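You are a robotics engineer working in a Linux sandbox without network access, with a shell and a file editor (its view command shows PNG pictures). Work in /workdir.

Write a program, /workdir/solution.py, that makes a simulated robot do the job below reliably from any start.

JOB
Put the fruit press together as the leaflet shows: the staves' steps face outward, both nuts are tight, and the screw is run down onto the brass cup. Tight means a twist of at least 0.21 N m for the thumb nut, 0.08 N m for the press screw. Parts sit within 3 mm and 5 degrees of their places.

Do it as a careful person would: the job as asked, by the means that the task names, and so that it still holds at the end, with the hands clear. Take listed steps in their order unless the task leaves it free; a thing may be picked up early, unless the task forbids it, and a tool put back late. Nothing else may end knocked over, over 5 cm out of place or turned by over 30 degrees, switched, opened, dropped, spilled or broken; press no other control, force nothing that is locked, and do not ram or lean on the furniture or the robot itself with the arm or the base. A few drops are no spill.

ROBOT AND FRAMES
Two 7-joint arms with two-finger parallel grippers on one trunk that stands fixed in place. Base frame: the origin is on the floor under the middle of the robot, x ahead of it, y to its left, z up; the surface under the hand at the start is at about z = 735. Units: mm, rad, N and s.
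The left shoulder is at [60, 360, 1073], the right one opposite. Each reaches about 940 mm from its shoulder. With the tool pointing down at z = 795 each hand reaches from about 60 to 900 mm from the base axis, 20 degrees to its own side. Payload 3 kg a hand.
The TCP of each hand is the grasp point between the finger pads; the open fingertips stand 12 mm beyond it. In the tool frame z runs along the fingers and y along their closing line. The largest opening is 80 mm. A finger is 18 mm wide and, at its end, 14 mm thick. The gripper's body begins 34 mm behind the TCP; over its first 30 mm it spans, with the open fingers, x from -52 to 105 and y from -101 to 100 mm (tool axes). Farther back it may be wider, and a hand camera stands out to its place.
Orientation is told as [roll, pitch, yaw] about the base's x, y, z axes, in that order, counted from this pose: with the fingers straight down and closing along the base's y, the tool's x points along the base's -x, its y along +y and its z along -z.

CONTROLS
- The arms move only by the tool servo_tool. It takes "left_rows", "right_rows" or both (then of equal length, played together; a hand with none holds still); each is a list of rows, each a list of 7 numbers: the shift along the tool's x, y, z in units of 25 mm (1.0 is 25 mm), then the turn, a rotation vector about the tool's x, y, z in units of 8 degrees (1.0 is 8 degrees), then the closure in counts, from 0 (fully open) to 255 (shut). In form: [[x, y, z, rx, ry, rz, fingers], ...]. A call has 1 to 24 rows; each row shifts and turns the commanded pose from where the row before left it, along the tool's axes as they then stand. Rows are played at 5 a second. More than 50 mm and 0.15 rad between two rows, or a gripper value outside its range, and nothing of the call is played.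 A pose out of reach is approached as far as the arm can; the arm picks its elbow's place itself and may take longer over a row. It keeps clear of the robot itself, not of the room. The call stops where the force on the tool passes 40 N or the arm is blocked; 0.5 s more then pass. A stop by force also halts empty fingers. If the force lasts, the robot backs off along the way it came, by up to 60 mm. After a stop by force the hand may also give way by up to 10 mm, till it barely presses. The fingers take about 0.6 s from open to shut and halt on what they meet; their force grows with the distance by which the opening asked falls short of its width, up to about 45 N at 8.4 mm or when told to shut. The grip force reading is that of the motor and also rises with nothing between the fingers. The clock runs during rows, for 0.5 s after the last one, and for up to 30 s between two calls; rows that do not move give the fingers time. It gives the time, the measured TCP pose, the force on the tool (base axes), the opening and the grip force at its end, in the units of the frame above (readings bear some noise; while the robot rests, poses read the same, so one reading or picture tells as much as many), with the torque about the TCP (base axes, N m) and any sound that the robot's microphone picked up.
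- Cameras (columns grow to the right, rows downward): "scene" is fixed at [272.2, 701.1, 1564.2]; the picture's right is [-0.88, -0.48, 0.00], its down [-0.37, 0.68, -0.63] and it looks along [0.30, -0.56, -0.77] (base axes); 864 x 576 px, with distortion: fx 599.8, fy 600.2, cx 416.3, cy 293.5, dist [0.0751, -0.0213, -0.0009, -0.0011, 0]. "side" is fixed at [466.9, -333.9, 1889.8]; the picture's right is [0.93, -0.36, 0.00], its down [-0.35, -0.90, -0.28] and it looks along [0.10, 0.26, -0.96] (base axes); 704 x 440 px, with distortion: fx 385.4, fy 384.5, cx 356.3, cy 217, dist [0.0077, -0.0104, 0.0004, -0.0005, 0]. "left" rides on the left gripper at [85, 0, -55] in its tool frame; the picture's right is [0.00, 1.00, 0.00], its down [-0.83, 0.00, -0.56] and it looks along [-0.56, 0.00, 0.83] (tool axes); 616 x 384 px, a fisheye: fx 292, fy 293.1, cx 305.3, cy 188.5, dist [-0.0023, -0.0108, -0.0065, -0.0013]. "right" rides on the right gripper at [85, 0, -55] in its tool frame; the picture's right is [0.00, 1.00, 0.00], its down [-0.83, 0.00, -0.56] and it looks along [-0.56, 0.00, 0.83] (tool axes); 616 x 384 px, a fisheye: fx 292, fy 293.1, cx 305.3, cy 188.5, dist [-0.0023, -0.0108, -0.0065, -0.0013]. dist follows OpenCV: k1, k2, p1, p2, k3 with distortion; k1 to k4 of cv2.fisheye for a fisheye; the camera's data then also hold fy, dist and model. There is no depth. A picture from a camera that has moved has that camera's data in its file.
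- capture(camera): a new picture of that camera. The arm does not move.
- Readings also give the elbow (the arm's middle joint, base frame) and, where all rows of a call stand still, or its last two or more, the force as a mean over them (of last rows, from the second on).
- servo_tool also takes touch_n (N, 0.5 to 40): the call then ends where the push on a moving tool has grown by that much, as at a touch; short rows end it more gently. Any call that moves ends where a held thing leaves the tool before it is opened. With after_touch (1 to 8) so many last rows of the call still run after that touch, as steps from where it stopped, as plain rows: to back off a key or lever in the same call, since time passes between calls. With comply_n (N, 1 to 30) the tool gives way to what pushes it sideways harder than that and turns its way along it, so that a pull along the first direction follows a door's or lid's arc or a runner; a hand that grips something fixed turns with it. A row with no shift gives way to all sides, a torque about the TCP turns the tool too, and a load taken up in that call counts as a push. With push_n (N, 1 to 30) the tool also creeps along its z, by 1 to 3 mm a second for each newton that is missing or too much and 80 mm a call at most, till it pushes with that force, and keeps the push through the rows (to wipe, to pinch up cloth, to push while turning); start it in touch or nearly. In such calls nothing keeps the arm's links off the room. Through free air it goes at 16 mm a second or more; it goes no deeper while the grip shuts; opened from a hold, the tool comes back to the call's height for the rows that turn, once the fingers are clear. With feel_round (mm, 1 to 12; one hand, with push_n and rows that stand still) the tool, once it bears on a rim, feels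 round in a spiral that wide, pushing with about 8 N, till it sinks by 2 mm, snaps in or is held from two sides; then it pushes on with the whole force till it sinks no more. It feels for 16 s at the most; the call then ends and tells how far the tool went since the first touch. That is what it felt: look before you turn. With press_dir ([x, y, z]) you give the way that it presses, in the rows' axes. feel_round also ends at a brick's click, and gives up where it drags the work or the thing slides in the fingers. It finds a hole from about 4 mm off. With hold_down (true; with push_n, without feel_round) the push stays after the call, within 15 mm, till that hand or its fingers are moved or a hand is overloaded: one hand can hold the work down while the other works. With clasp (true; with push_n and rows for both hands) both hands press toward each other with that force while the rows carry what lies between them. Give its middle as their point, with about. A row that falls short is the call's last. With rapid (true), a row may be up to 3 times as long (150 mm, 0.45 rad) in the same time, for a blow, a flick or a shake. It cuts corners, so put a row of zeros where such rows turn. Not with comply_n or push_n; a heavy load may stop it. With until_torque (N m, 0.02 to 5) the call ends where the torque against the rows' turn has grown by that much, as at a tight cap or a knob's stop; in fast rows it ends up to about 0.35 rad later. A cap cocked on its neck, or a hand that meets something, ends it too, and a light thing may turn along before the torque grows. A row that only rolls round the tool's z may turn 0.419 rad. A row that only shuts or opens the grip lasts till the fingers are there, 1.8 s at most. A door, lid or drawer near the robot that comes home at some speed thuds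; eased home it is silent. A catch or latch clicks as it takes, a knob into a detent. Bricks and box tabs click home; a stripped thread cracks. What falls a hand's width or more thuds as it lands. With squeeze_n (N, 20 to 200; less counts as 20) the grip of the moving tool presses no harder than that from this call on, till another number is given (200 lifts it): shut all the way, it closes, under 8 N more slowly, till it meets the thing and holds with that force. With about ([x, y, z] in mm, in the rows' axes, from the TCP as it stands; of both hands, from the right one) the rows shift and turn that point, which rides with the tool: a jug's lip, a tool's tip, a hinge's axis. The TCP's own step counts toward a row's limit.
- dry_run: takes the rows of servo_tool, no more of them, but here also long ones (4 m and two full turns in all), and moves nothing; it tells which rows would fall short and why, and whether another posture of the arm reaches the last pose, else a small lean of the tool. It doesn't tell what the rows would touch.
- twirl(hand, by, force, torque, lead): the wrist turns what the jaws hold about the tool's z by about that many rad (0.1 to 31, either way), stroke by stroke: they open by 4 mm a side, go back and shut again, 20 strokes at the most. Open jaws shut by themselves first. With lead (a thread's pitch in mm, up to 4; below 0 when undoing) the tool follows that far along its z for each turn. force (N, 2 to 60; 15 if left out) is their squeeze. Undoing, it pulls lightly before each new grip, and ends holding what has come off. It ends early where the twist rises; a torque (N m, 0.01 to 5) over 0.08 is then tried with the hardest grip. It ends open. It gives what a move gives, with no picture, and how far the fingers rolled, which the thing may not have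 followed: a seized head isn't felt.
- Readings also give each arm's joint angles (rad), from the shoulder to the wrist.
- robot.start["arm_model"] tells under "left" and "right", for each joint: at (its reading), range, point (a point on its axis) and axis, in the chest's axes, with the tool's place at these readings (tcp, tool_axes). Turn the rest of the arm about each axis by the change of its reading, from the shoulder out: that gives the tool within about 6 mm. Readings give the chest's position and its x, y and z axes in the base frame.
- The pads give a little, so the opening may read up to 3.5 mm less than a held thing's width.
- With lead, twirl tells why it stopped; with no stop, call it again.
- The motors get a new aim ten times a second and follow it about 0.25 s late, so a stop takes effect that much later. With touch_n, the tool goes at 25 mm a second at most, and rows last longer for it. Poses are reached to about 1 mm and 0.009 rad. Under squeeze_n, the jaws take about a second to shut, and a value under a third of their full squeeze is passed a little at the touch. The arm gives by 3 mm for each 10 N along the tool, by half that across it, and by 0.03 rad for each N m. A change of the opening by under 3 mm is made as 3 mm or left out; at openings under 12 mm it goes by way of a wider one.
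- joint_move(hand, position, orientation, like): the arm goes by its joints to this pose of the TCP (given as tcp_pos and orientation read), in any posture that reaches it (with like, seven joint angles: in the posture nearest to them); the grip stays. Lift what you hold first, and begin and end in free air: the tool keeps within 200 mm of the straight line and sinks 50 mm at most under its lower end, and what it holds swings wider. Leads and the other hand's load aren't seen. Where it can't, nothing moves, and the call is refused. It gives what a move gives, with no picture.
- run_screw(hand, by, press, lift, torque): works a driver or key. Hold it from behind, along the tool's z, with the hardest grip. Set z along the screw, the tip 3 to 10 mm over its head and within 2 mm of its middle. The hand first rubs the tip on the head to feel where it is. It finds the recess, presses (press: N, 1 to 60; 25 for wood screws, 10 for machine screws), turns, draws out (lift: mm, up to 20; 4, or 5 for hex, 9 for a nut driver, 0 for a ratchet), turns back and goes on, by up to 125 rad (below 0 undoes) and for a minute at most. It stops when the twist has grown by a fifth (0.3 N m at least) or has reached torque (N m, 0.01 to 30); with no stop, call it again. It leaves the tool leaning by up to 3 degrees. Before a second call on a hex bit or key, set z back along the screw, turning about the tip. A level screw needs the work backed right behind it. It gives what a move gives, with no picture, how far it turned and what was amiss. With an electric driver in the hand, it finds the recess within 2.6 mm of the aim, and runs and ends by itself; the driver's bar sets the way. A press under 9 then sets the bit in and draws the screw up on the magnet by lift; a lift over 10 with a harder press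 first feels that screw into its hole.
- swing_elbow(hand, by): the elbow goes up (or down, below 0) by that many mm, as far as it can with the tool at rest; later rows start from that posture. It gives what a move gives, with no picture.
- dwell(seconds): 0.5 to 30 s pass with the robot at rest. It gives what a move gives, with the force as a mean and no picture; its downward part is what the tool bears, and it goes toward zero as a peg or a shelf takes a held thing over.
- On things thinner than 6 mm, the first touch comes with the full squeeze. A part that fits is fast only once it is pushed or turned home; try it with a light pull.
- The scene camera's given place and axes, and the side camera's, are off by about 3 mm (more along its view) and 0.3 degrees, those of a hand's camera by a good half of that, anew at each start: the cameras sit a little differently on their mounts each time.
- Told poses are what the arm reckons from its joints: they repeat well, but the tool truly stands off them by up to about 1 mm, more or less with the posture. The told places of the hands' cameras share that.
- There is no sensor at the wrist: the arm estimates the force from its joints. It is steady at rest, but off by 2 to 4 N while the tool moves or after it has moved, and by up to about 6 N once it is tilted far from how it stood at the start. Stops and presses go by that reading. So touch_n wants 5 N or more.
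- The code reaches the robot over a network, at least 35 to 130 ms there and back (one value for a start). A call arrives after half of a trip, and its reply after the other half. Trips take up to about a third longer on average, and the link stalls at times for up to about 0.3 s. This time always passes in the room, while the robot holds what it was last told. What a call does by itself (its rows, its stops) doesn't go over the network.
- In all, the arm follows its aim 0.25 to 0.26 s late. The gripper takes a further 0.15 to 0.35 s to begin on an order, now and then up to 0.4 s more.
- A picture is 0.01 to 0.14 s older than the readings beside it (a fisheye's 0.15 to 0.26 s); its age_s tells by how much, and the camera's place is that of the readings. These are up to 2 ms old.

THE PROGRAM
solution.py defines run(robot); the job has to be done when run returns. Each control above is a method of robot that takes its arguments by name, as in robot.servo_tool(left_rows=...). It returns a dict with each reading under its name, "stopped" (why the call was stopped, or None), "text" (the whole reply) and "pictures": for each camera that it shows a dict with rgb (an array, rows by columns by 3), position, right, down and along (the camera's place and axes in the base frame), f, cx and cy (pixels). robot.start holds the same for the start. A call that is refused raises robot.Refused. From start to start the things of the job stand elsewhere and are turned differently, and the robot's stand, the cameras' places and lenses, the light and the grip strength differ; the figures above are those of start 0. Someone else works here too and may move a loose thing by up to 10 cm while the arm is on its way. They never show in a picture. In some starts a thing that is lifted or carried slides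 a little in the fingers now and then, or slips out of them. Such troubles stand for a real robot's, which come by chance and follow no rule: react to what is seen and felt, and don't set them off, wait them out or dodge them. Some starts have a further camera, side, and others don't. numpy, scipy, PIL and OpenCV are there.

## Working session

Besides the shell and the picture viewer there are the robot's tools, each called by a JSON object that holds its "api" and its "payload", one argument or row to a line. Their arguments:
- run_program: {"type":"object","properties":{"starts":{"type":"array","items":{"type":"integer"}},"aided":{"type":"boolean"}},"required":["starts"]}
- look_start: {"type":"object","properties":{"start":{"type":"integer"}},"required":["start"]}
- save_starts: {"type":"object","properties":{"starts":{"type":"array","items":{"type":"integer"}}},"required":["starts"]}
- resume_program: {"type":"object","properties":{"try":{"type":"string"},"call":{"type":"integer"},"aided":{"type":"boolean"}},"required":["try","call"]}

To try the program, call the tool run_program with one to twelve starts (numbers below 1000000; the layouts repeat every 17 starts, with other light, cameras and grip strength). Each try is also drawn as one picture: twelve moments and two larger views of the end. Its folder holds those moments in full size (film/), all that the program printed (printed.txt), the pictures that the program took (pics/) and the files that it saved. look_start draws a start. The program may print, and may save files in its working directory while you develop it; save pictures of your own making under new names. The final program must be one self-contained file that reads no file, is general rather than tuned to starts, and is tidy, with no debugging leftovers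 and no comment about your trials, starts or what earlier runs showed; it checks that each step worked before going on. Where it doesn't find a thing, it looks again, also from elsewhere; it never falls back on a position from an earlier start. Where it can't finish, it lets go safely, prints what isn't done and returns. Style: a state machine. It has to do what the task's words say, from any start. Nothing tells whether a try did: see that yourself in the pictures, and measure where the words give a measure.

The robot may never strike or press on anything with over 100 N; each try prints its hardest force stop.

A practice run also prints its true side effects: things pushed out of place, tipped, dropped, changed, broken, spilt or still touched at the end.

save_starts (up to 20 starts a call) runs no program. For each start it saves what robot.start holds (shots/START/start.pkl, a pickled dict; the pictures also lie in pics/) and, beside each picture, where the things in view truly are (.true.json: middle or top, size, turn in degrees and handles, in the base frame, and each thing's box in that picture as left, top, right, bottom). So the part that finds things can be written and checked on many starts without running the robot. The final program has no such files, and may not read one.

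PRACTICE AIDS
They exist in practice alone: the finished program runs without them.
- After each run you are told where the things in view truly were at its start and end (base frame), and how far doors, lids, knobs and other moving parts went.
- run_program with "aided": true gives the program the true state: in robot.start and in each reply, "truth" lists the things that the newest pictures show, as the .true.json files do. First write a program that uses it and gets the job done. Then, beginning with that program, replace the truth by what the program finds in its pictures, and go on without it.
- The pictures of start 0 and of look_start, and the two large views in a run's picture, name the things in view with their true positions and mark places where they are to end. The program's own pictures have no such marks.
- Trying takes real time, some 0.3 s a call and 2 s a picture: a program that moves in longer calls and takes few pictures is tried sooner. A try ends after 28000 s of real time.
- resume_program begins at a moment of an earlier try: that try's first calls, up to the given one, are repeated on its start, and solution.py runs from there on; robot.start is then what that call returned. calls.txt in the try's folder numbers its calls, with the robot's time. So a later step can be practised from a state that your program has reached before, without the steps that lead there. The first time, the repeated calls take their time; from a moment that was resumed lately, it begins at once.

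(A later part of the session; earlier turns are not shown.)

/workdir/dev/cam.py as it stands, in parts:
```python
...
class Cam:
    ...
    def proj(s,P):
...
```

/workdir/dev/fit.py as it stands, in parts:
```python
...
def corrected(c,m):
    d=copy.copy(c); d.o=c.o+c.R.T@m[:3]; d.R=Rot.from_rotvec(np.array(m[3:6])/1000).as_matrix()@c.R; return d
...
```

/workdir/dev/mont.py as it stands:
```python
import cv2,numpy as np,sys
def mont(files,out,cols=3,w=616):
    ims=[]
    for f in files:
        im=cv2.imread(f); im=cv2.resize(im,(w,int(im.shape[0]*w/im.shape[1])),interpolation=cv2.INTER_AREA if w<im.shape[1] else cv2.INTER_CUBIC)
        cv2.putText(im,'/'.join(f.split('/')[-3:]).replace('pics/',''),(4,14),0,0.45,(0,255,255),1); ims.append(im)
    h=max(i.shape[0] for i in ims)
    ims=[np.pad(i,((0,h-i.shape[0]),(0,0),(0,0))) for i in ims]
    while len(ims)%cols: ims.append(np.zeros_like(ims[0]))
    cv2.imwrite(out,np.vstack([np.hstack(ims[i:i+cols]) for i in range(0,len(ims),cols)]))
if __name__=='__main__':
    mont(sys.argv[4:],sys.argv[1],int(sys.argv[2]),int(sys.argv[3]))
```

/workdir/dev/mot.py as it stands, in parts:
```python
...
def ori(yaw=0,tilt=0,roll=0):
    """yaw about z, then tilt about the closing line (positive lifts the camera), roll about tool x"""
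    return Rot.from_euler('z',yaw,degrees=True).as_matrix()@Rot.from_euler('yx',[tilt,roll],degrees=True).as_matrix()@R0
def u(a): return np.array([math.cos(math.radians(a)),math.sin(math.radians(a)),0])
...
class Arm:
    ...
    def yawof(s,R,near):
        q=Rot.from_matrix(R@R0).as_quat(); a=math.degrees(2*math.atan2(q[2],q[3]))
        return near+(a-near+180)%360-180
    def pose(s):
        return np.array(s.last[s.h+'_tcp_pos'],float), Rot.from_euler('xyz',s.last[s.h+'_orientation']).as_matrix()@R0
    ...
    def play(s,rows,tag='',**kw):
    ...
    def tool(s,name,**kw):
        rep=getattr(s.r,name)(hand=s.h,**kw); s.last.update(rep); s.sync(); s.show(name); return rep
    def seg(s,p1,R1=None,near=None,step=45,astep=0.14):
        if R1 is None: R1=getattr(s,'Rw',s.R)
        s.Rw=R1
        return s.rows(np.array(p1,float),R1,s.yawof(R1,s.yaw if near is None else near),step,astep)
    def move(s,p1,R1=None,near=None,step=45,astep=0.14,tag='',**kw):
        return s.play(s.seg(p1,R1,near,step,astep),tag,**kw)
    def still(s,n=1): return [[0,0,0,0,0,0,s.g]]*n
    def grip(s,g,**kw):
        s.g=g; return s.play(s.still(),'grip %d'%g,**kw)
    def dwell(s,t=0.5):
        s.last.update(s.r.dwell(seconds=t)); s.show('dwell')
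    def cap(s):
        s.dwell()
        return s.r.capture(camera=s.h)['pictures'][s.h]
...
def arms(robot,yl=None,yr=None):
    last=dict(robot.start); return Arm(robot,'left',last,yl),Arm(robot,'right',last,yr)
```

{"api": "resume_program", "payload": {
  "try": "008_start0",
  "call": 175,
  "aided": true
}}

```text
start 0: the program ran to its end; ended at 396 s after 37 calls; force stops 1, the hardest at 40 N; side effects: none; picture: runs/009_start0/film.png
truly, at the start (base frame, mm): press base middle [581.0, -112.0, 837.0], turned 177.0 degrees; stave middle [487.0, 129.0, 793.0], turned -93.0 degrees; stave middle [485.0, 78.0, 793.0], turned -93.0 degrees; stave middle [529.0, 127.0, 793.0], turned -93.0 degrees; stave middle [527.0, 76.0, 793.0], turned -93.0 degrees; stave middle [571.0, 125.0, 793.0], turned -93.0 degrees; stave middle [568.0, 74.0, 793.0], turned -93.0 degrees; stave middle [613.0, 123.0, 793.0], turned -93.0 degrees; stave middle [610.0, 72.0, 793.0], turned -93.0 degrees; stave middle [655.0, 121.0, 793.0], turned -93.0 degrees; stave middle [652.0, 69.0, 793.0], turned -93.0 degrees; wide hoop middle [578.0, 395.0, 743.0], turned 106.0 degrees; narrow hoop middle [853.0, 285.0, 743.0], turned 122.0 degrees; pressing plate middle [505.0, -325.0, 771.0], turned -95.0 degrees; thrust cup middle [610.0, -289.0, 743.0], turned -116.0 degrees; press beam middle [754.0, -402.0, 748.0], turned -72.0 degrees
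truly, at the end (base frame, mm): press base middle [581.0, -112.0, 837.0], turned 177.0 degrees; stave middle [634.0, -108.0, 830.0], turned 105.0 degrees; stave middle [584.0, -66.0, 830.0], turned 177.0 degrees; stave middle [616.0, -79.0, 830.0], turned 141.0 degrees; stave middle [550.0, -75.0, 830.0], turned -147.0 degrees; stave middle [526.0, -136.0, 830.0], turned -75.0 degrees; stave middle [528.0, -102.0, 830.0], turned -112.0 degrees; stave middle [545.0, -165.0, 830.0], turned -39.0 degrees; stave middle [610.0, -169.0, 830.0], turned 33.0 degrees; stave middle [577.0, -178.0, 830.0], turned -3.0 degrees; stave middle [632.0, -142.0, 830.0], turned 69.0 degrees; wide hoop middle [581.0, -122.0, 806.0], turned -93.0 degrees; narrow hoop middle [580.0, -121.0, 870.0], turned 86.0 degrees; pressing plate middle [579.0, -124.0, 834.0], turned -95.0 degrees; thrust cup middle [578.0, -124.0, 866.0], turned -117.0 degrees; press beam middle [581.0, -122.0, 920.0], turned -3.0 degrees
] F [-0.6, 0.0, -0.6] T [-0.05, -0.16, -0.09] w 0.0 29.9
r dwell t 372.8 at [ 483.  -116.2  962.3] err [-0.1  0.1 -0.2] [ 0.1 -0.  -0.1] F [-0.5, 0.1, -0.3] T [-0.07, -0.13, -0.12] w 0.0 29.8
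r  t 375.1 at [ 483.3 -116.4  952.1] err [ 0.3 -0.2 12.1] [ 0.1 -0.  -0.2] F [0.3, 1.0, -0.4] T [-0.2, -0.05, -0.15] w 0.0 30.4
      ["stopped in row 8 (right hand): the force on the tool changed by as much as was asked; the commanded pose now lies on the row's line, as far along as the tool got"]
r dwell t 376.2 at [ 483.3 -116.3  952.1] err [0.  0.1 0. ] [0. 0. 0.] F [0.3, 1.1, -0.2] T [-0.21, -0.05, -0.14] w 0.0 30.4
r feel t 383.2 at [ 479.1 -116.2  953.3] err [-4.2  0.2  1.2] [-0.2  0.   0. ] F [1.9, 0.6, 2.0] T [-0.32, 0.27, -0.26] w 0.0 0.3
      ['the right tool went since the first touch: [-4.1, 0.1, 0.9]', 'stopped in row 2 (right hand): the force on the tool passed its limit at 40 N (the readings are from after the stop); the commanded pose is now the measured one']
r twirl t 385.3 at [ 479.6 -116.8  952.4] err [0. 0. 0.] [0. 0. 0.] F [1.8, 0.6, 1.2] T [-0.28, 0.24, -0.19] w 0.0 0.0
      ['fingers rolled: 0.0', 'strokes: 0', 'stopped: the jaws are shut, and hold nothing']
[0.407, -0.01, 0.119, 2.421, 0.002, 0.731, 0.529]
r dwell t 386.4 at [ 479.6 -116.8  952.4] err [0. 0. 0.] [0. 0. 0.] F [1.8, 0.4, 1.3] T [-0.26, 0.25, -0.19] w 0.0 0.1
r twirl t 388.6 at [ 479.6 -116.8  952.4] err [0. 0. 0.] [0. 0. 0.] F [1.8, 0.5, 1.3] T [-0.27, 0.25, -0.19] w 0.0 0.1
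      ['fingers rolled: 0.0', 'strokes: 0', 'stopped: the jaws are shut, and hold nothing']
[0.407, -0.01, 0.119, 2.421, 0.002, 0.731, 0.529]
r dwell t 389.7 at [ 479.6 -116.8  952.4] err [0. 0. 0.] [0. 0. 0.] F [2.0, 0.6, 1.3] T [-0.28, 0.26, -0.2] w 0.0 0.0
r twirl t 391.9 at [ 479.6 -116.8  952.4] err [0. 0. 0.] [0. 0. 0.] F [1.8, 0.6, 1.4] T [-0.27, 0.24, -0.19] w 0.0 0.1
      ['fingers rolled: 0.0', 'strokes: 0', 'stopped: the jaws are shut, and hold nothing']
[0.407, -0.01, 0.119, 2.421, 0.002, 0.731, 0.529]
r dwell t 393.0 at [ 479.6 -116.8  952.4] err [0. 0. 0.] [0. 0. 0.] F [1.8, 0.6, 1.4] T [-0.28, 0.24, -0.19] w 0.0 0.1
r twirl t 395.2 at [ 479.6 -116.8  952.4] err [0. 0. 0.] [0. 0. 0.] F [1.8, 0.5, 1.5] T [-0.26, 0.23, -0.19] w 0.0 0.2
      ['fingers rolled: 0.0', 'strokes: 0', 'stopped: the jaws are shut, and hold nothing']
[0.407, -0.01, 0.119, 2.421, 0.002, 0.731, 0.529]
r dwell t 396.4 at [ 479.6 -116.8  952.4] err [0. 0. 0.] [0. 0. 0.] F [1.8, 0.5, 1.5] T [-0.26, 0.24, -0.19] w 0.0 0.1
```

```bash
cd /workdir && cut -c1-190 runs/009_start0/printed.txt | head -14; python3 dev/mont.py out/a.png 3 616 $(ls runs/009_start0/pics/*.png | grep -v 000_ | head -6)
```

```text
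r grip 120 t 350.3 at [ 581.3 -122.5  926.8] err [0.  0.  0.1] [0. 0. 0.] F [1.1, -0.3, -0.4] T [0.03, 0.21, 0.04] w 41.8 0.1
r  t 351.5 at [ 580.2 -122.3 1029.9] err [-0.6 -0.1 -0.1] [-0.  -0.1 -0. ] F [0.6, 1.6, 0.1] T [-0.27, -0.05, -0.36] w 41.8 0.0
r dwell t 352.6 at [ 580.2 -122.3 1029.7] err [-0.2 -0.  -0.2] [ 0.  0. -0.] F [0.0, 1.4, 0.2] T [-0.26, -0.09, -0.36] w 41.8 0.1
r  t 355.2 at [ 490.6 -506.2 1028.6] err [-0.8  0.1 -0.4] [ 0.1 -0.  -0.2] F [1.5, 1.1, 2.3] T [-0.12, 0.34, -0.17] w 49.0 0.0
r  t 356.8 at [ 490.4 -506.8  829.1] err [-1.  -0.5  0.1] [ 0.   0.  -0.2] F [1.7, 0.3, 1.1] T [-0.2, 0.31, -0.13] w 49.0 0.0
r dwell t 357.9 at [ 490.5 -506.6  828.7] err [-0.3  0.  -0.4] [ 0.   0.  -0.1] F [1.9, -0.1, 0.1] T [-0.15, 0.34, -0.1] w 49.0 0.1
r  t 359.0 at [ 491.2 -505.3  769.6] err [-0.2  1.   0.6] [ 0.   0.  -0.1] F [0.3, 0.3, 2.1] T [-0.08, -0.04, -0.11] w 49.0 0.1
r  t 360.4 at [ 491.5 -506.1  748.5] err [ 0.1  0.2 -0.5] [-0.1 -0.   0.3] F [-0.7, 1.0, 0.0] T [-0.26, 0.01, -0.12] w 49.0 0.0
r dwell t 361.5 at [ 491.5 -506.1  748.4] err [ 0.   0.1 -0.3] [-0.1 -0.   0.2] F [-0.6, 0.9, -0.1] T [-0.25, 0.01, -0.13] w 49.0 0.1
r grip 255 t 362.8 at [ 491.5 -506.1  748.4] err [ 0.   0.1 -0.3] [-0.1 -0.   0.2] F [-0.5, 1.0, -0.1] T [-0.25, 0.01, -0.13] w 0.0 29.9
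r  t 365.0 at [ 492.  -506.8 1029.2] err [ 0.6 -0.5  0.2] [ 0.  -0.1  0.3] F [2.5, 1.0, -0.9] T [-0.19, 0.32, -0.25] w 0.0 29.4
r  t 368.1 at [ 484.  -118.2 1030.2] err [ 1.  -2.   0.2] [ 0.1 -0.  -0.2] F [1.3, 0.9, -0.6] T [-0.17, 0.21, -0.02] w 0.0 29.4
r  t 369.7 at [ 483.  -114.5  990.3] err [0.  1.7 0.3] [ 0.1 -0.  -0.1] F [0.1, 0.0, 1.6] T [-0.01, 0.11, -0.12] w 0.0 29.1
r dwell t 370.8 at [ 483.2 -114.6  990.4] err [0.2 0.6 0.2] [ 0.1 -0.  -0.1] F [0.2, 0.0, 1.7] T [-0.01, 0.1, -0.11] w 0.0 29.3
```

View /workdir/out/a.png

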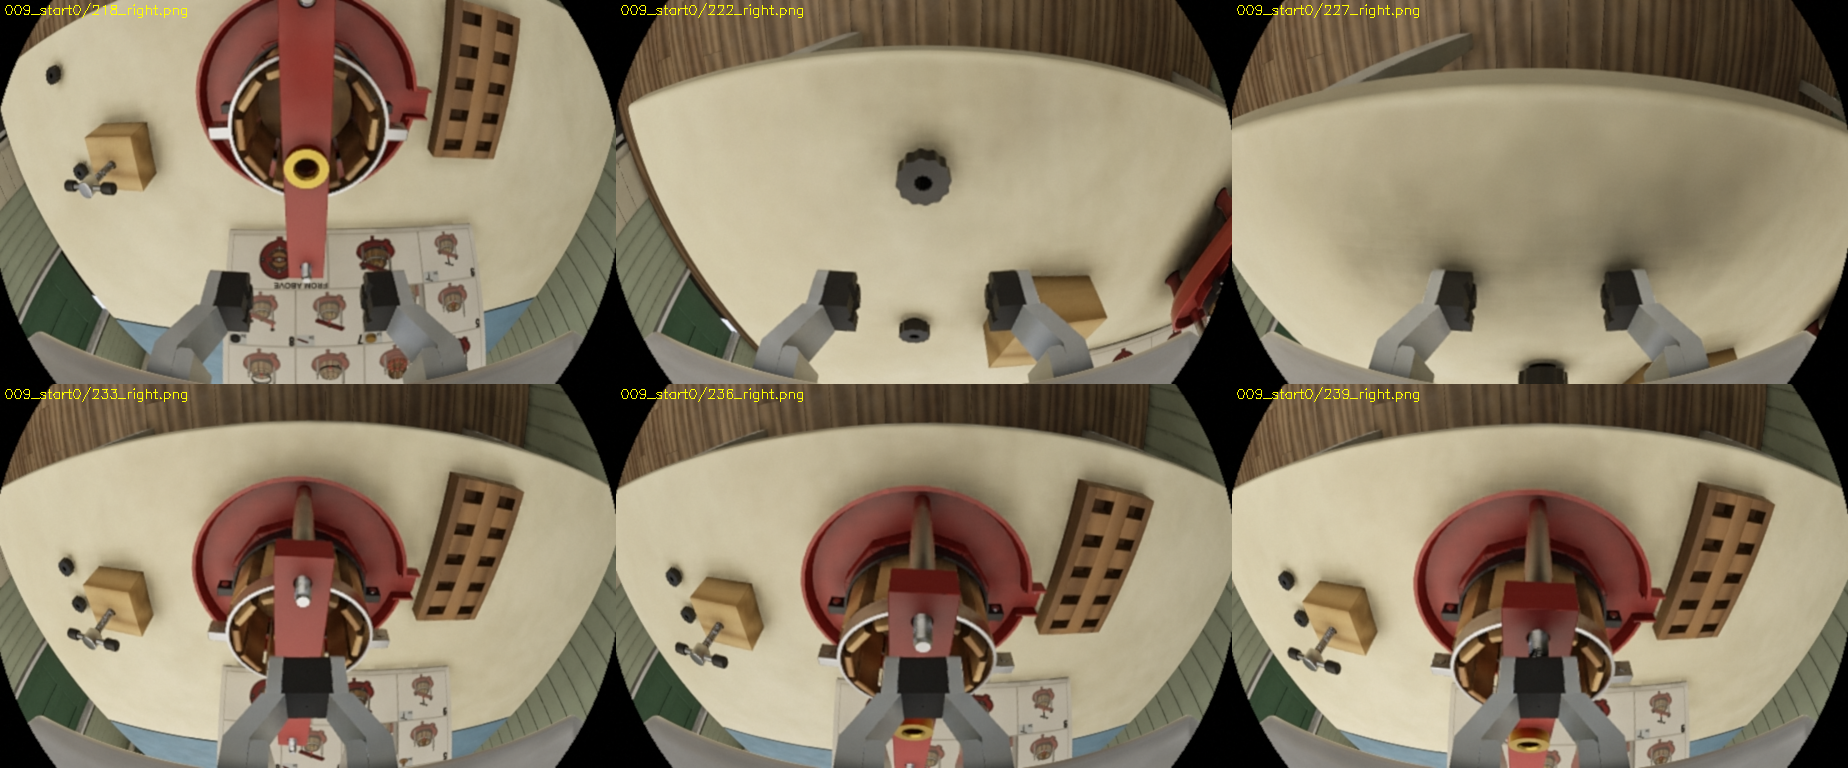

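```bash
cd /workdir/dev; cat > t.py <<'EOF'
from fit import *
m=np.load('m0r.npy')
a=corrected(C('../runs/009_start0/pics/233_right.png'),m)
print(a.onz([66,181],751),a.onz([79,219],751))
EOF
python3 t.py; sed -n 176,195p ../runs/009_start0/calls.txt
```

```text
[ 581.00093183 -492.87381712  751.        ] [ 658.53485857 -504.54220709  751.        ]
176 350.3 s servo_tool
177 351.5 s servo_tool
178 352.6 s dwell
179 352.7 s capture
180 355.2 s servo_tool
181 356.8 s servo_tool
182 357.9 s dwell
183 358.0 s capture
184 359.0 s servo_tool
185 360.4 s servo_tool
186 361.5 s dwell
187 361.6 s capture
188 362.8 s servo_tool
189 365.0 s servo_tool
190 368.1 s servo_tool
191 369.7 s servo_tool
192 370.8 s dwell
193 370.9 s capture
194 371.7 s servo_tool
195 372.8 s dwell
```

```bash
cd /workdir && cat dev/cam.py dev/mot.py > solution.py; cat >> solution.py <<'EOF'
B=np.array([580.8,-122.2,0]); by=-3.5
M=np.array([-1.15,-1.63,-3.2,0.99,-4.24,0.81])
def cam(p):
    c=Cam(p); c.o=c.o+c.R.T@M[:3]; c.R=Rot.from_rotvec(M[3:]/1000).as_matrix()@c.R; return c
def bore(c,p):
    X,Y=np.meshgrid(np.arange(-30,30,.25)+p[0],np.arange(-30,30,.25)+p[1]); uv=c.proj(np.dstack([X,Y,0*X+751])).astype(np.float32)
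    im=cv2.remap(c.rgb.mean(2).astype(np.float32),uv[...,0],uv[...,1],cv2.INTER_LINEAR)
    r=cv2.GaussianBlur(np.log(im+5),(0,0),10)-cv2.GaussianBlur(np.log(im+5),(0,0),20); i=np.unravel_index(r.argmin(),r.shape); return np.array([X[i],Y[i],749])
def run(robot):
    L,R=arms(robot)
    p=np.array([588,-502,749.]); y=0
    R.g=100
    R.move(R.p+Z*150); R.move(p+Z*80,ori(y),y); p=bore(cam(R.cap()),p); print(p); R.move(p+Z*20); R.dwell(); R.move(p,step=10,touch_n=8); R.cap(); R.grip(255); R.move(p+Z*280)
    t=B-98*u(by)
    R.move(t+Z*1030); R.move(t+Z*975); R.cap(); R.move(t+Z*962); R.cap(); R.move(t+Z*940,step=2,touch_n=5); R.cap()
    R.play(R.still(2),'feel',push_n=6,feel_round=2)
    for i in range(4):
        rep=R.tool('twirl',by=31,lead=1.25,torque=0.3); print(rep['right_joint angles']); R.cap()
EOF
```

```text
(no output)
```

{"api": "resume_program", "payload": {
  "try": "009_start0",
  "call": 186,
  "aided": true
}}

```text
start 0: the program ran to its end; ended at 585 s after 34 calls; force stops 0; side effects: none; picture: runs/010_start0/film.png
truly, at the start (base frame, mm): press base middle [581.0, -112.0, 837.0], turned 177.0 degrees; stave middle [487.0, 129.0, 793.0], turned -93.0 degrees; stave middle [485.0, 78.0, 793.0], turned -93.0 degrees; stave middle [529.0, 127.0, 793.0], turned -93.0 degrees; stave middle [527.0, 76.0, 793.0], turned -93.0 degrees; stave middle [571.0, 125.0, 793.0], turned -93.0 degrees; stave middle [568.0, 74.0, 793.0], turned -93.0 degrees; stave middle [613.0, 123.0, 793.0], turned -93.0 degrees; stave middle [610.0, 72.0, 793.0], turned -93.0 degrees; stave middle [655.0, 121.0, 793.0], turned -93.0 degrees; stave middle [652.0, 69.0, 793.0], turned -93.0 degrees; wide hoop middle [578.0, 395.0, 743.0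], turned 106.0 degrees; narrow hoop middle [853.0, 285.0, 743.0], turned 122.0 degrees; pressing plate middle [505.0, -325.0, 771.0], turned -95.0 degrees; thrust cup middle [610.0, -289.0, 743.0], turned -116.0 degrees; press beam middle [754.0, -402.0, 748.0], turned -72.0 degrees
truly, at the end (base frame, mm): press base middle [581.0, -112.0, 837.0], turned 177.0 degrees; stave middle [634.0, -108.0, 830.0], turned 105.0 degrees; stave middle [583.0, -66.0, 830.0], turned 177.0 degrees; stave middle [616.0, -79.0, 830.0], turned 141.0 degrees; stave middle [550.0, -75.0, 830.0], turned -147.0 degrees; stave middle [526.0, -136.0, 830.0], turned -75.0 degrees; stave middle [528.0, -102.0, 830.0], turned -112.0 degrees; stave middle [545.0, -165.0, 830.0], turned -39.0 degrees; stave middle [610.0, -169.0, 830.0], turned 33.0 degrees; stave middle [577.0, -178.0, 830.0], turned -3.0 degrees; stave middle [632.0, -142.0, 830.0], turned 69.0 degrees; wide hoop middle [580.0, -122.0, 806.0], turned -93.0 degrees; narrow hoop middle [580.0, -121.0, 870.0], turned 86.0 degrees; pressing plate middle [578.0, -124.0, 834.0], turned -95.0 degrees; thrust cup middle [578.0, -124.0, 866.0], turned -117.0 degrees; press beam middle [580.0, -122.0, 920.0], turned -3.0 degrees
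6 at [ 483.4 -116.6  962. ] err [ 0.4 -0.4  0. ] [ 0.1  0.1 -0. ] F [1.5, 0.7, 0.5] T [-0.09, 0.13, -0.21] w 30.3 45.3
r dwell t 380.7 at [ 483.4 -116.7  961.7] err [ 0.2 -0.3 -0.3] [ 0.1  0.1 -0. ] F [1.6, 0.6, 0.2] T [-0.09, 0.14, -0.2] w 30.3 44.7
r  t 382.8 at [ 484.5 -116.2  954.5] err [ 1.5  0.  14.5] [ 0.1  0.1 -0. ] F [2.6, 1.3, 0.5] T [-0.3, 0.17, -0.2] w 30.3 45.3
      ["stopped in row 7 (right hand): the force on the tool changed by as much as was asked; the commanded pose now lies on the row's line, as far along as the tool got"]
r dwell t 383.9 at [ 484.  -116.5  954.9] err [-0.5 -0.3  0.4] [ 0.  -0.1  0. ] F [3.9, 2.2, 1.4] T [-0.28, 0.12, -0.23] w 30.3 45.8
r feel t 387.1 at [ 485.3 -116.3  948.1] err [ 0.8 -0.1 -6.4] [-0.2  0.3 -0.1] F [1.7, 1.6, 0.8] T [-0.23, 0.23, -0.23] w 30.1 45.1
      ['the right tool went since the first touch: [1.0, 0.1, -6.5]', 'stopped in row 2 (right hand): it sank and bears again, or is held from two sides; the commanded pose is now the measured one']
r twirl t 452.9 at [ 483.2 -116.3  944.1] err [0. 0. 0.] [0. 0. 0.] F [-0.3, 1.1, 0.6] T [-0.15, -0.11, -0.29] w 46.9 0.0
      ['fingers rolled: 16.755', 'strokes: 6']
[0.316, 0.012, 0.206, 2.421, 0.002, 0.703, 1.569]
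r dwell t 454.0 at [ 483.2 -116.3  944. ] err [ 0.   0.  -0.1] [0. 0. 0.] F [-0.3, 1.2, 0.4] T [-0.16, -0.1, -0.29] w 46.9 0.0
r twirl t 519.7 at [ 483.3 -116.1  941.3] err [0. 0. 0.] [0. 0. 0.] F [0.2, 1.4, 0.1] T [-0.07, 0.06, -0.14] w 46.9 0.0
      ['fingers rolled: 15.708', 'strokes: 6']
[0.283, 0.021, 0.241, 2.417, -0.021, 0.703, 1.595]
r dwell t 520.8 at [ 483.3 -116.1  941.3] err [0. 0. 0.] [0. 0. 0.] F [0.2, 1.5, -0.1] T [-0.08, 0.06, -0.15] w 46.9 0.1
r twirl t 569.4 at [ 483.2 -116.2  939.8] err [0. 0. 0.] [0. 0. 0.] F [1.9, 1.1, 0.2] T [-0.11, 0.22, -0.08] w 46.9 0.0
      ['fingers rolled: 5.637', 'strokes: 5', 'stopped: the twist at the wrist rose to the torque asked for']
[0.253, 0.024, 0.271, 2.416, -0.014, 0.705, -0.81]
r dwell t 570.5 at [ 483.2 -116.2  939.8] err [0. 0. 0.] [0. 0. 0.] F [1.8, 1.1, 0.3] T [-0.13, 0.22, -0.08] w 46.9 0.0
r twirl t 584.1 at [ 483.2 -115.8  939.8] err [0. 0. 0.] [0. 0. 0.] F [1.0, -1.2, 0.1] T [0.04, 0.15, -0.09] w 46.1 0.0
      ['fingers rolled: 0.017', 'strokes: 2', 'stopped: the twist at the wrist rose to the torque asked for']
[0.253, 0.024, 0.271, 2.416, -0.014, 0.705, -0.785]
r dwell t 585.2 at [ 483.2 -115.8  939.8] err [0. 0. 0.] [0. 0. 0.] F [1.0, -1.1, 0.1] T [0.03, 0.16, -0.1] w 46.1 0.1
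```

```bash
cd /workdir && cut -c1-250 runs/010_start0/printed.txt | grep -v dwell; python3 dev/mont.py out/a.png 3 616 $(ls runs/010_start0/pics/*.png | grep -v 000_ | head -9)
```

```text
r  t 362.9 at [ 491.5 -506.3  897.7] err [-0.2 -0.3 -0.7] [0. 0. 0.] F [1.1, -0.4, 0.5] T [-0.05, 0.26, -0.02] w 49.0 0.2
r  t 364.1 at [ 587.3 -501.9  829.2] err [-0.7  0.1  0.2] [ 0.4  0.2 -0.2] F [-0.7, 1.3, 1.3] T [-0.4, -0.12, -0.11] w 49.0 0.0
[ 587.5 -503.5  749. ]
r  t 366.4 at [ 587.7 -504.5  769.4] err [ 0.2 -1.   0.4] [-0.1 -0.1 -0.3] F [1.1, -0.1, 0.6] T [-0.22, 0.23, -0.17] w 49.0 0.0
r  t 369.2 at [ 588.1 -503.2  750.4] err [0.6 0.3 1.4] [ 0.  -0.1  0.3] F [1.2, 0.7, 1.4] T [-0.14, 0.27, -0.04] w 49.0 0.1
      ["stopped in row 3 (right hand): the force on the tool changed by as much as was asked; the commanded pose now lies on the row's line, as far along as the tool got"]
r grip 255 t 372.1 at [ 588.  -503.1  750.4] err [-0.1  0.1  0. ] [-0.   0.  -0.1] F [1.3, 0.8, 0.8] T [-0.16, 0.28, -0.06] w 30.3 44.7
r  t 374.1 at [ 587.5 -504.2 1028.6] err [ 0.  -0.7 -0.4] [ 0.2  0.3 -0.3] F [0.6, 0.2, -1.6] T [-0.18, 0.01, -0.1] w 30.3 45.3
r  t 376.6 at [ 483.2 -115.7 1030. ] err [0.2 0.5 0. ] [ 0.1  0.1 -0.1] F [0.8, -0.1, 0.1] T [-0.16, 0.24, -0.2] w 30.3 44.8
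r  t 377.6 at [ 483.1 -116.5  975.2] err [ 0.1 -0.3  0.2] [0.1 0.  0. ] F [1.0, 1.7, 0.6] T [-0.25, 0.16, -0.25] w 30.3 44.5
r  t 379.6 at [ 483.4 -116.6  962. ] err [ 0.4 -0.4  0. ] [ 0.1  0.1 -0. ] F [1.5, 0.7, 0.5] T [-0.09, 0.13, -0.21] w 30.3 45.3
r  t 382.8 at [ 484.5 -116.2  954.5] err [ 1.5  0.  14.5] [ 0.1  0.1 -0. ] F [2.6, 1.3, 0.5] T [-0.3, 0.17, -0.2] w 30.3 45.3
      ["stopped in row 7 (right hand): the force on the tool changed by as much as was asked; the commanded pose now lies on the row's line, as far along as the tool got"]
r feel t 387.1 at [ 485.3 -116.3  948.1] err [ 0.8 -0.1 -6.4] [-0.2  0.3 -0.1] F [1.7, 1.6, 0.8] T [-0.23, 0.23, -0.23] w 30.1 45.1
      ['the right tool went since the first touch: [1.0, 0.1, -6.5]', 'stopped in row 2 (right hand): it sank and bears again, or is held from two sides; the commanded pose is now the measured one']
r twirl t 452.9 at [ 483.2 -116.3  944.1] err [0. 0. 0.] [0. 0. 0.] F [-0.3, 1.1, 0.6] T [-0.15, -0.11, -0.29] w 46.9 0.0
      ['fingers rolled: 16.755', 'strokes: 6']
[0.316, 0.012, 0.206, 2.421, 0.002, 0.703, 1.569]
r twirl t 519.7 at [ 483.3 -116.1  941.3] err [0. 0. 0.] [0. 0. 0.] F [0.2, 1.4, 0.1] T [-0.07, 0.06, -0.14] w 46.9 0.0
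      ['fingers rolled: 15.708', 'strokes: 6']
[0.283, 0.021, 0.241, 2.417, -0.021, 0.703, 1.595]
r twirl t 569.4 at [ 483.2 -116.2  939.8] err [0. 0. 0.] [0. 0. 0.] F [1.9, 1.1, 0.2] T [-0.11, 0.22, -0.08] w 46.9 0.0
      ['fingers rolled: 5.637', 'strokes: 5', 'stopped: the twist at the wrist rose to the torque asked for']
[0.253, 0.024, 0.271, 2.416, -0.014, 0.705, -0.81]
r twirl t 584.1 at [ 483.2 -115.8  939.8] err [0. 0. 0.] [0. 0. 0.] F [1.0, -1.2, 0.1] T [0.04, 0.15, -0.09] w 46.1 0.0
      ['fingers rolled: 0.017', 'strokes: 2', 'stopped: the twist at the wrist rose to the torque asked for']
[0.253, 0.024, 0.271, 2.416, -0.014, 0.705, -0.785]
```

View /workdir/out/a.png

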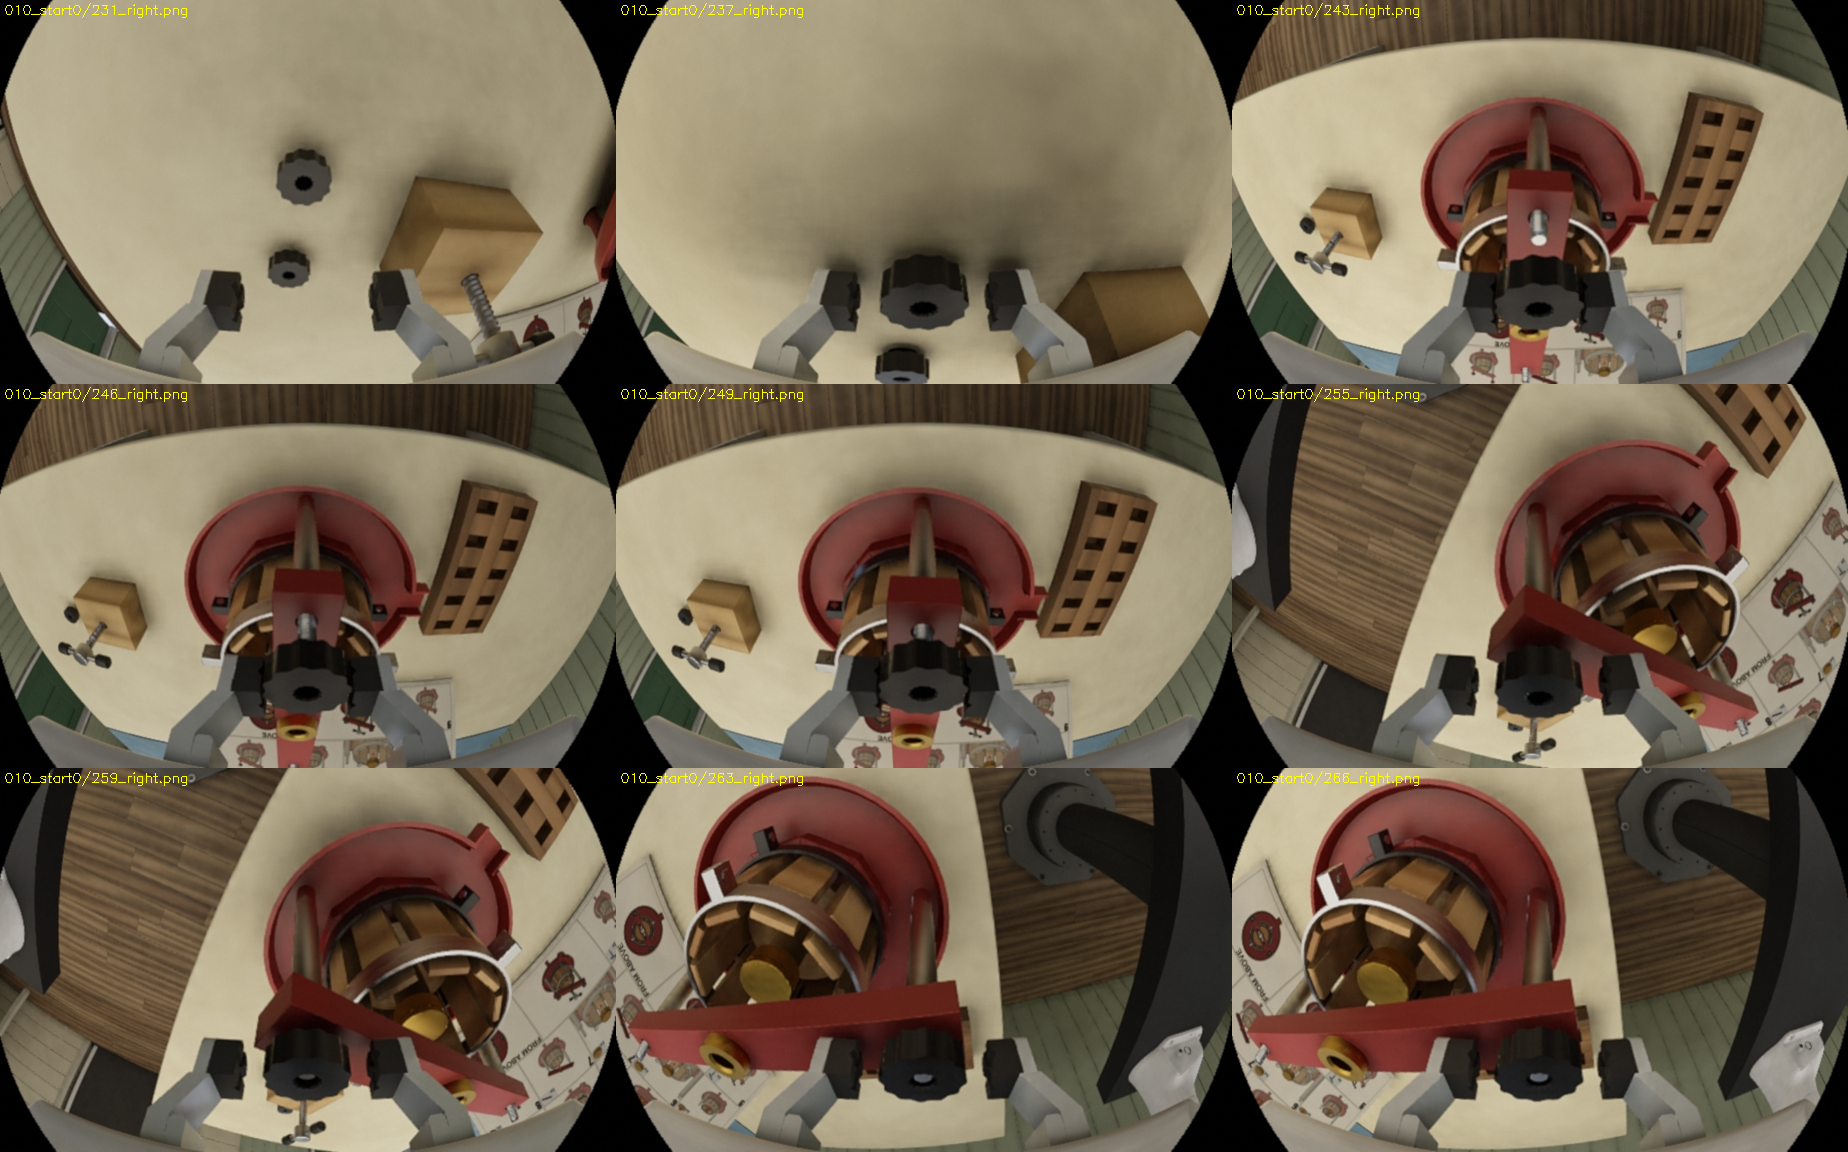

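```bash
cd /workdir && tail -3 runs/010_start0/calls.txt; cat dev/cam.py dev/mot.py > solution.py; cat >> solution.py <<'EOF'
B=np.array([580.5,-122.2,0]); by=-3.5
def roll(R,deg,n,dz=0):
    return R.seg(R.p+Z*dz,Rot.from_euler('z',-deg,degrees=True).as_matrix()@R.R,R.yaw-deg,astep=math.radians(abs(deg))/n*1.031)
def run(robot):
    L,R=arms(robot)
    R.g=255; R.grip(255)
    for d in (2,2,2,2,2,2,-3,-3,-3,-3,3,3,3,3,3):
        R.play(roll(R,d,1)+R.still(2),tag=None); print(d,round(R.yawof(R.pose()[1],R.yaw),2),R.last['right_ft_torque'][2])
    R.grip(110); R.move(R.p+Z*100)
    p=np.array([641.2,-397.2,846.]); y=83
    R.g=140
    R.move(p+Z*200,ori(y),y); R.move(p+Z*80); R.cap(); R.move(p+Z*25); R.dwell(); R.move(p,step=10,touch_n=8); R.cap(); R.grip(255); R.move(p+Z*60,step=10); R.move(p+Z*230); R.cap()
    y=150
    R.move(B+Z*1076,ori(y),y); R.move(B+Z*1050); R.cap();  R.move(B+Z*1020,step=2,touch_n=5); R.cap()
    R.play(R.still(2),'feel',push_n=6,feel_round=2); R.cap()
    for i in range(3):
        R.play(roll(R,180,9),'turn',push_n=5)
        R.grip(150); z=R.p.copy()
        R.move(z+Z*22,tag=None); R.play(roll(R,-180,9),tag=None); R.move(z,step=11,touch_n=8); R.cap(); R.grip(255)
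EOF
```

```text
218 584.1 s twirl
219 585.2 s dwell
220 585.3 s capture
```

{"api": "resume_program", "payload": {
  "try": "010_start0",
  "call": 219,
  "aided": true
}}

```text
start 0: the program ran to its end; ended at 672 s after 66 calls; force stops 0; side effects: press screw is still touched; picture: runs/011_start0/film.png
truly, at the start (base frame, mm): press base middle [581.0, -112.0, 837.0], turned 177.0 degrees; stave middle [487.0, 129.0, 793.0], turned -93.0 degrees; stave middle [485.0, 78.0, 793.0], turned -93.0 degrees; stave middle [529.0, 127.0, 793.0], turned -93.0 degrees; stave middle [527.0, 76.0, 793.0], turned -93.0 degrees; stave middle [571.0, 125.0, 793.0], turned -93.0 degrees; stave middle [568.0, 74.0, 793.0], turned -93.0 degrees; stave middle [613.0, 123.0, 793.0], turned -93.0 degrees; stave middle [610.0, 72.0, 793.0], turned -93.0 degrees; stave middle [655.0, 121.0, 793.0], turned -93.0 degrees; stave middle [652.0, 69.0, 793.0], turned -93.0 degrees; wide hoop middle [578.0, 395.0, 743.0], turned 106.0 degrees; narrow hoop middle [853.0, 285.0, 743.0], turned 122.0 degrees; pressing plate middle [505.0, -325.0, 771.0], turned -95.0 degrees; thrust cup middle [610.0, -289.0, 743.0], turned -116.0 degrees; press beam middle [754.0, -402.0, 748.0], turned -72.0 degrees
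truly, at the end (base frame, mm): press base middle [581.0, -112.0, 837.0], turned 177.0 degrees; stave middle [634.0, -108.0, 830.0], turned 105.0 degrees; stave middle [583.0, -66.0, 830.0], turned 177.0 degrees; stave middle [616.0, -79.0, 830.0], turned 141.0 degrees; stave middle [550.0, -75.0, 830.0], turned -147.0 degrees; stave middle [526.0, -136.0, 830.0], turned -75.0 degrees; stave middle [528.0, -102.0, 830.0], turned -112.0 degrees; stave middle [545.0, -165.0, 830.0], turned -39.0 degrees; stave middle [610.0, -169.0, 830.0], turned 33.0 degrees; stave middle [577.0, -178.0, 830.0], turned -3.0 degrees; stave middle [632.0, -142.0, 830.0], turned 69.0 degrees; wide hoop middle [580.0, -122.0, 806.0], turned -93.0 degrees; narrow hoop middle [580.0, -121.0, 870.0], turned 86.0 degrees; pressing plate middle [578.0, -124.0, 834.0], turned -95.0 degrees; thrust cup middle [578.0, -124.0, 866.0], turned -117.0 degrees; press beam middle [580.0, -122.0, 920.0], turned -3.0 degrees
  0.1  0.2] F [0.0, 0.3, -0.7] T [-0.31, -0.05, -0.21] w 23.1 44.9
r feel t 636.8 at [ 580.1 -122.2 1007.3] err [ -0.5   0.1 -12.5] [-0.1 -0.   0.1] F [0.7, -0.7, 0.4] T [-0.02, 0.05, -0.08] w 23.1 44.8
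      ['the right tool went since the first touch: [0.0, 0.0, 0.0]', 'stopped in row 2 (right hand): it sank and bears again, or is held from two sides; the commanded pose is now the measured one']
r dwell t 637.9 at [ 580.1 -122.2 1007.3] err [0. 0. 0.] [0. 0. 0.] F [0.5, -0.7, 1.1] T [-0.03, 0.05, -0.09] w 23.1 45.5
r turn t 640.8 at [ 582.5 -123.3 1005.2] err [ 2.4 -1.1 -2.1] [-0.  -0.1 -0.5] F [5.8, -1.9, 2.0] T [-0.06, 0.11, 0.03] w 23.1 44.7
r grip 150 t 642.4 at [ 582.5 -123.3 1005.2] err [0. 0. 0.] [ 0.  -0.  -0.2] F [1.0, -0.2, 0.4] T [-0.15, 0.32, 0.04] w 33.2 0.0
r  t 647.0 at [ 582.  -122.5 1004.5] err [-0.5  0.8 -0.7] [ 0.2  0.4 -0.2] F [0.4, 0.0, 0.3] T [-0.05, 0.01, 0.01] w 33.2 0.1
r dwell t 648.1 at [ 582.3 -122.6 1004.5] err [ 0.1  0.2 -0.3] [ 0.1  0.2 -0. ] F [1.0, -0.1, -0.1] T [-0.02, 0.05, 0.02] w 33.2 0.1
r grip 255 t 649.5 at [ 582.1 -122.9 1004.6] err [-0.1 -0.1 -0.2] [ 0.1  0.2 -0. ] F [-0.5, -2.2, 0.2] T [0.01, 0.06, 0.0] w 23.1 45.3
r turn t 652.2 at [ 580.7 -122.3 1002.7] err [-1.4  0.6 -2. ] [-0.   0.1 -0. ] F [-4.9, -1.2, 3.5] T [-0.17, 0.17, -0.01] w 23.1 45.3
r grip 150 t 653.6 at [ 580.7 -122.3 1002.7] err [0. 0. 0.] [ 0.1 -0.1 -0.1] F [0.1, -0.2, -0.3] T [-0.16, 0.14, 0.01] w 33.2 0.1
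r  t 658.2 at [ 581.4 -122.4 1003. ] err [ 0.7 -0.1  0.3] [-0.3  0.  -0.1] F [0.6, -0.3, 0.6] T [-0.02, -0.08, -0.32] w 33.2 0.1
r dwell t 659.4 at [ 581.4 -122.4 1002.7] err [ 0.3 -0.  -0.2] [-0.2 -0.1 -0.1] F [0.8, -0.5, 0.5] T [0.01, -0.07, -0.29] w 33.2 0.0
r grip 255 t 660.7 at [ 581.3 -122.6 1002.8] err [ 0.2 -0.2 -0.1] [-0.2 -0.1 -0.1] F [0.1, -1.4, 0.6] T [0.02, -0.1, -0.27] w 23.3 45.5
r turn t 663.5 at [ 581.3 -122.8 1000.5] err [ 0.1 -0.3 -2.3] [ 0.1 -0.1 -0.3] F [1.1, -1.2, 4.2] T [-0.03, 0.23, -0.11] w 23.1 45.0
r grip 150 t 664.7 at [ 581.6 -122.8  998.6] err [ 0.3  0.  -1.9] [0.  0.  0.5] F [1.6, 0.2, 1.1] T [-0.11, 0.09, -0.12] w 33.2 0.1
r  t 669.4 at [ 581.4 -122.5  999. ] err [-0.1  0.3 -0.4] [ 0.2 -0.1  0.1] F [1.8, 0.5, 1.4] T [-0.08, 0.19, -0.07] w 33.2 0.0
r dwell t 670.5 at [ 581.4 -122.5  999.3] err [-0.   0.1  0.2] [ 0.1 -0.   0.1] F [1.7, 0.5, 1.4] T [-0.08, 0.19, -0.07] w 33.2 0.1
r grip 255 t 671.8 at [ 581.3 -122.5  999.3] err [-0.1  0.1  0.2] [ 0.  -0.1 -0.4] F [1.5, -0.2, 1.6] T [-0.04, 0.2, -0.08] w 23.3 44.8
```

```bash
cd /workdir; cut -c1-250 runs/011_start0/printed.txt | grep -v dwell; python3 dev/mont.py out/a.png 3 616 $(ls runs/011_start0/pics/*.png | grep -v 000_ | head -9)
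```

```text
r grip 255 t 586.4 at [ 483.4 -115.7  939.8] err [0. 0. 0.] [0. 0. 0.] F [1.7, 0.4, -0.3] T [0.06, 0.14, 0.1] w 29.8 45.3
2 74.31 0.43
2 72.42 0.4
2 70.3 0.41
2 68.3 0.62
2 66.29 0.69
2 64.4 0.57
-3 66.18 -0.28
-3 69.1 -0.28
-3 72.36 -0.59
-3 75.29 -0.56
3 73.51 0.06
3 70.47 0.39
3 67.49 0.14
3 64.4 0.35
3 61.76 0.3
r grip 110 t 605.6 at [ 483.6 -115.6  939.6] err [-0.1  0.  -0. ] [-0.   0.  -0.8] F [0.4, 0.3, 1.9] T [-0.03, 0.19, -0.04] w 45.7 0.1
r  t 606.8 at [ 482.7 -116.4 1040.2] err [-0.9 -0.8  0.6] [ 0.  -0.  -0.6] F [0.4, -0.1, 0.5] T [-0.16, 0.04, -0.1] w 45.7 0.0
r  t 609.2 at [ 639.7 -398.  1045.5] err [-1.5 -0.8 -0.5] [ 0.2 -0.  -0.2] F [0.6, -0.1, -0.6] T [-0.01, 0.27, -0.02] w 35.7 0.0
r  t 610.4 at [ 641.6 -397.1  926.2] err [0.4 0.1 0.2] [ 0.2 -0.  -0.3] F [0.1, 0.3, 2.0] T [-0.17, 0.03, -0.2] w 35.7 0.1
r  t 612.6 at [ 641.3 -397.4  870.9] err [ 0.1 -0.2 -0.1] [ 0.2 -0.1 -0.3] F [-0.9, 0.4, 1.4] T [0.04, 0.1, -0.16] w 35.7 0.0
r  t 615.3 at [ 641.4 -397.4  846. ] err [ 0.2 -0.2  0. ] [-0.1 -0.2  0.1] F [1.8, 0.3, 0.9] T [-0.11, 0.33, -0.22] w 35.7 0.1
r grip 255 t 617.8 at [ 641.5 -397.4  846.4] err [ 0.2 -0.1  0.4] [-0.1 -0.1  0. ] F [1.8, 0.2, 1.4] T [-0.12, 0.31, -0.23] w 23.1 44.9
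r  t 619.6 at [ 641.  -396.7  905.8] err [-0.2  0.5 -0.2] [-0.1 -0.2  0.1] F [0.4, 0.2, -1.4] T [-0.04, -0.13, -0.25] w 23.1 44.3
r  t 621.0 at [ 642.  -398.5 1075.5] err [ 0.8 -1.3 -0.5] [0.2 0.4 0.1] F [1.2, 0.9, -2.9] T [-0.24, 0.13, -0.13] w 23.1 44.5
r  t 624.6 at [ 581.  -121.5 1076. ] err [0.5 0.7 0. ] [ 0.  -0.2 -0.1] F [0.3, -0.2, -1.1] T [-0.05, 0.03, -0.08] w 23.1 45.0
r  t 625.5 at [ 580.8 -122.4 1049.8] err [ 0.3 -0.2 -0.2] [ 0.  -0.2 -0.2] F [2.8, 0.3, -0.2] T [-0.28, 0.29, -0.23] w 23.1 45.2
r  t 630.3 at [ 580.6 -122.4 1019.7] err [ 0.1 -0.2 -0.3] [-0.1  0.2  0.3] F [0.0, 0.3, -0.7] T [-0.32, -0.05, -0.2] w 23.1 44.9
r feel t 636.8 at [ 580.1 -122.2 1007.3] err [ -0.5   0.1 -12.5] [-0.1 -0.   0.1] F [0.7, -0.7, 0.4] T [-0.02, 0.05, -0.08] w 23.1 44.8
      ['the right tool went since the first touch: [0.0, 0.0, 0.0]', 'stopped in row 2 (right hand): it sank and bears again, or is held from two sides; the commanded pose is now the measured one']
r turn t 640.8 at [ 582.5 -123.3 1005.2] err [ 2.4 -1.1 -2.1] [-0.  -0.1 -0.5] F [5.8, -1.9, 2.0] T [-0.06, 0.11, 0.03] w 23.1 44.7
r grip 150 t 642.4 at [ 582.5 -123.3 1005.2] err [0. 0. 0.] [ 0.  -0.  -0.2] F [1.0, -0.2, 0.4] T [-0.15, 0.32, 0.04] w 33.2 0.0
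r  t 647.0 at [ 582.  -122.5 1004.5] err [-0.5  0.8 -0.7] [ 0.2  0.4 -0.2] F [0.4, 0.0, 0.3] T [-0.05, 0.01, 0.01] w 33.2 0.1
r grip 255 t 649.5 at [ 582.1 -122.9 1004.6] err [-0.1 -0.1 -0.2] [ 0.1  0.2 -0. ] F [-0.5, -2.2, 0.2] T [0.01, 0.06, 0.0] w 23.1 45.3
r turn t 652.2 at [ 580.7 -122.3 1002.7] err [-1.4  0.6 -2. ] [-0.   0.1 -0. ] F [-4.9, -1.2, 3.5] T [-0.17, 0.17, -0.01] w 23.1 45.3
r grip 150 t 653.6 at [ 580.7 -122.3 1002.7] err [0. 0. 0.] [ 0.1 -0.1 -0.1] F [0.1, -0.2, -0.3] T [-0.16, 0.14, 0.01] w 33.2 0.1
r  t 658.2 at [ 581.4 -122.4 1003. ] err [ 0.7 -0.1  0.3] [-0.3  0.  -0.1] F [0.6, -0.3, 0.6] T [-0.02, -0.08, -0.32] w 33.2 0.1
r grip 255 t 660.7 at [ 581.3 -122.6 1002.8] err [ 0.2 -0.2 -0.1] [-0.2 -0.1 -0.1] F [0.1, -1.4, 0.6] T [0.02, -0.1, -0.27] w 23.3 45.5
r turn t 663.5 at [ 581.3 -122.8 1000.5] err [ 0.1 -0.3 -2.3] [ 0.1 -0.1 -0.3] F [1.1, -1.2, 4.2] T [-0.03, 0.23, -0.11] w 23.1 45.0
r grip 150 t 664.7 at [ 581.6 -122.8  998.6] err [ 0.3  0.  -1.9] [0.  0.  0.5] F [1.6, 0.2, 1.1] T [-0.11, 0.09, -0.12] w 33.2 0.1
r  t 669.4 at [ 581.4 -122.5  999. ] err [-0.1  0.3 -0.4] [ 0.2 -0.1  0.1] F [1.8, 0.5, 1.4] T [-0.08, 0.19, -0.07] w 33.2 0.0
r grip 255 t 671.8 at [ 581.3 -122.5  999.3] err [-0.1  0.1  0.2] [ 0.  -0.1 -0.4] F [1.5, -0.2, 1.6] T [-0.04, 0.2, -0.08] w 23.3 44.8
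```

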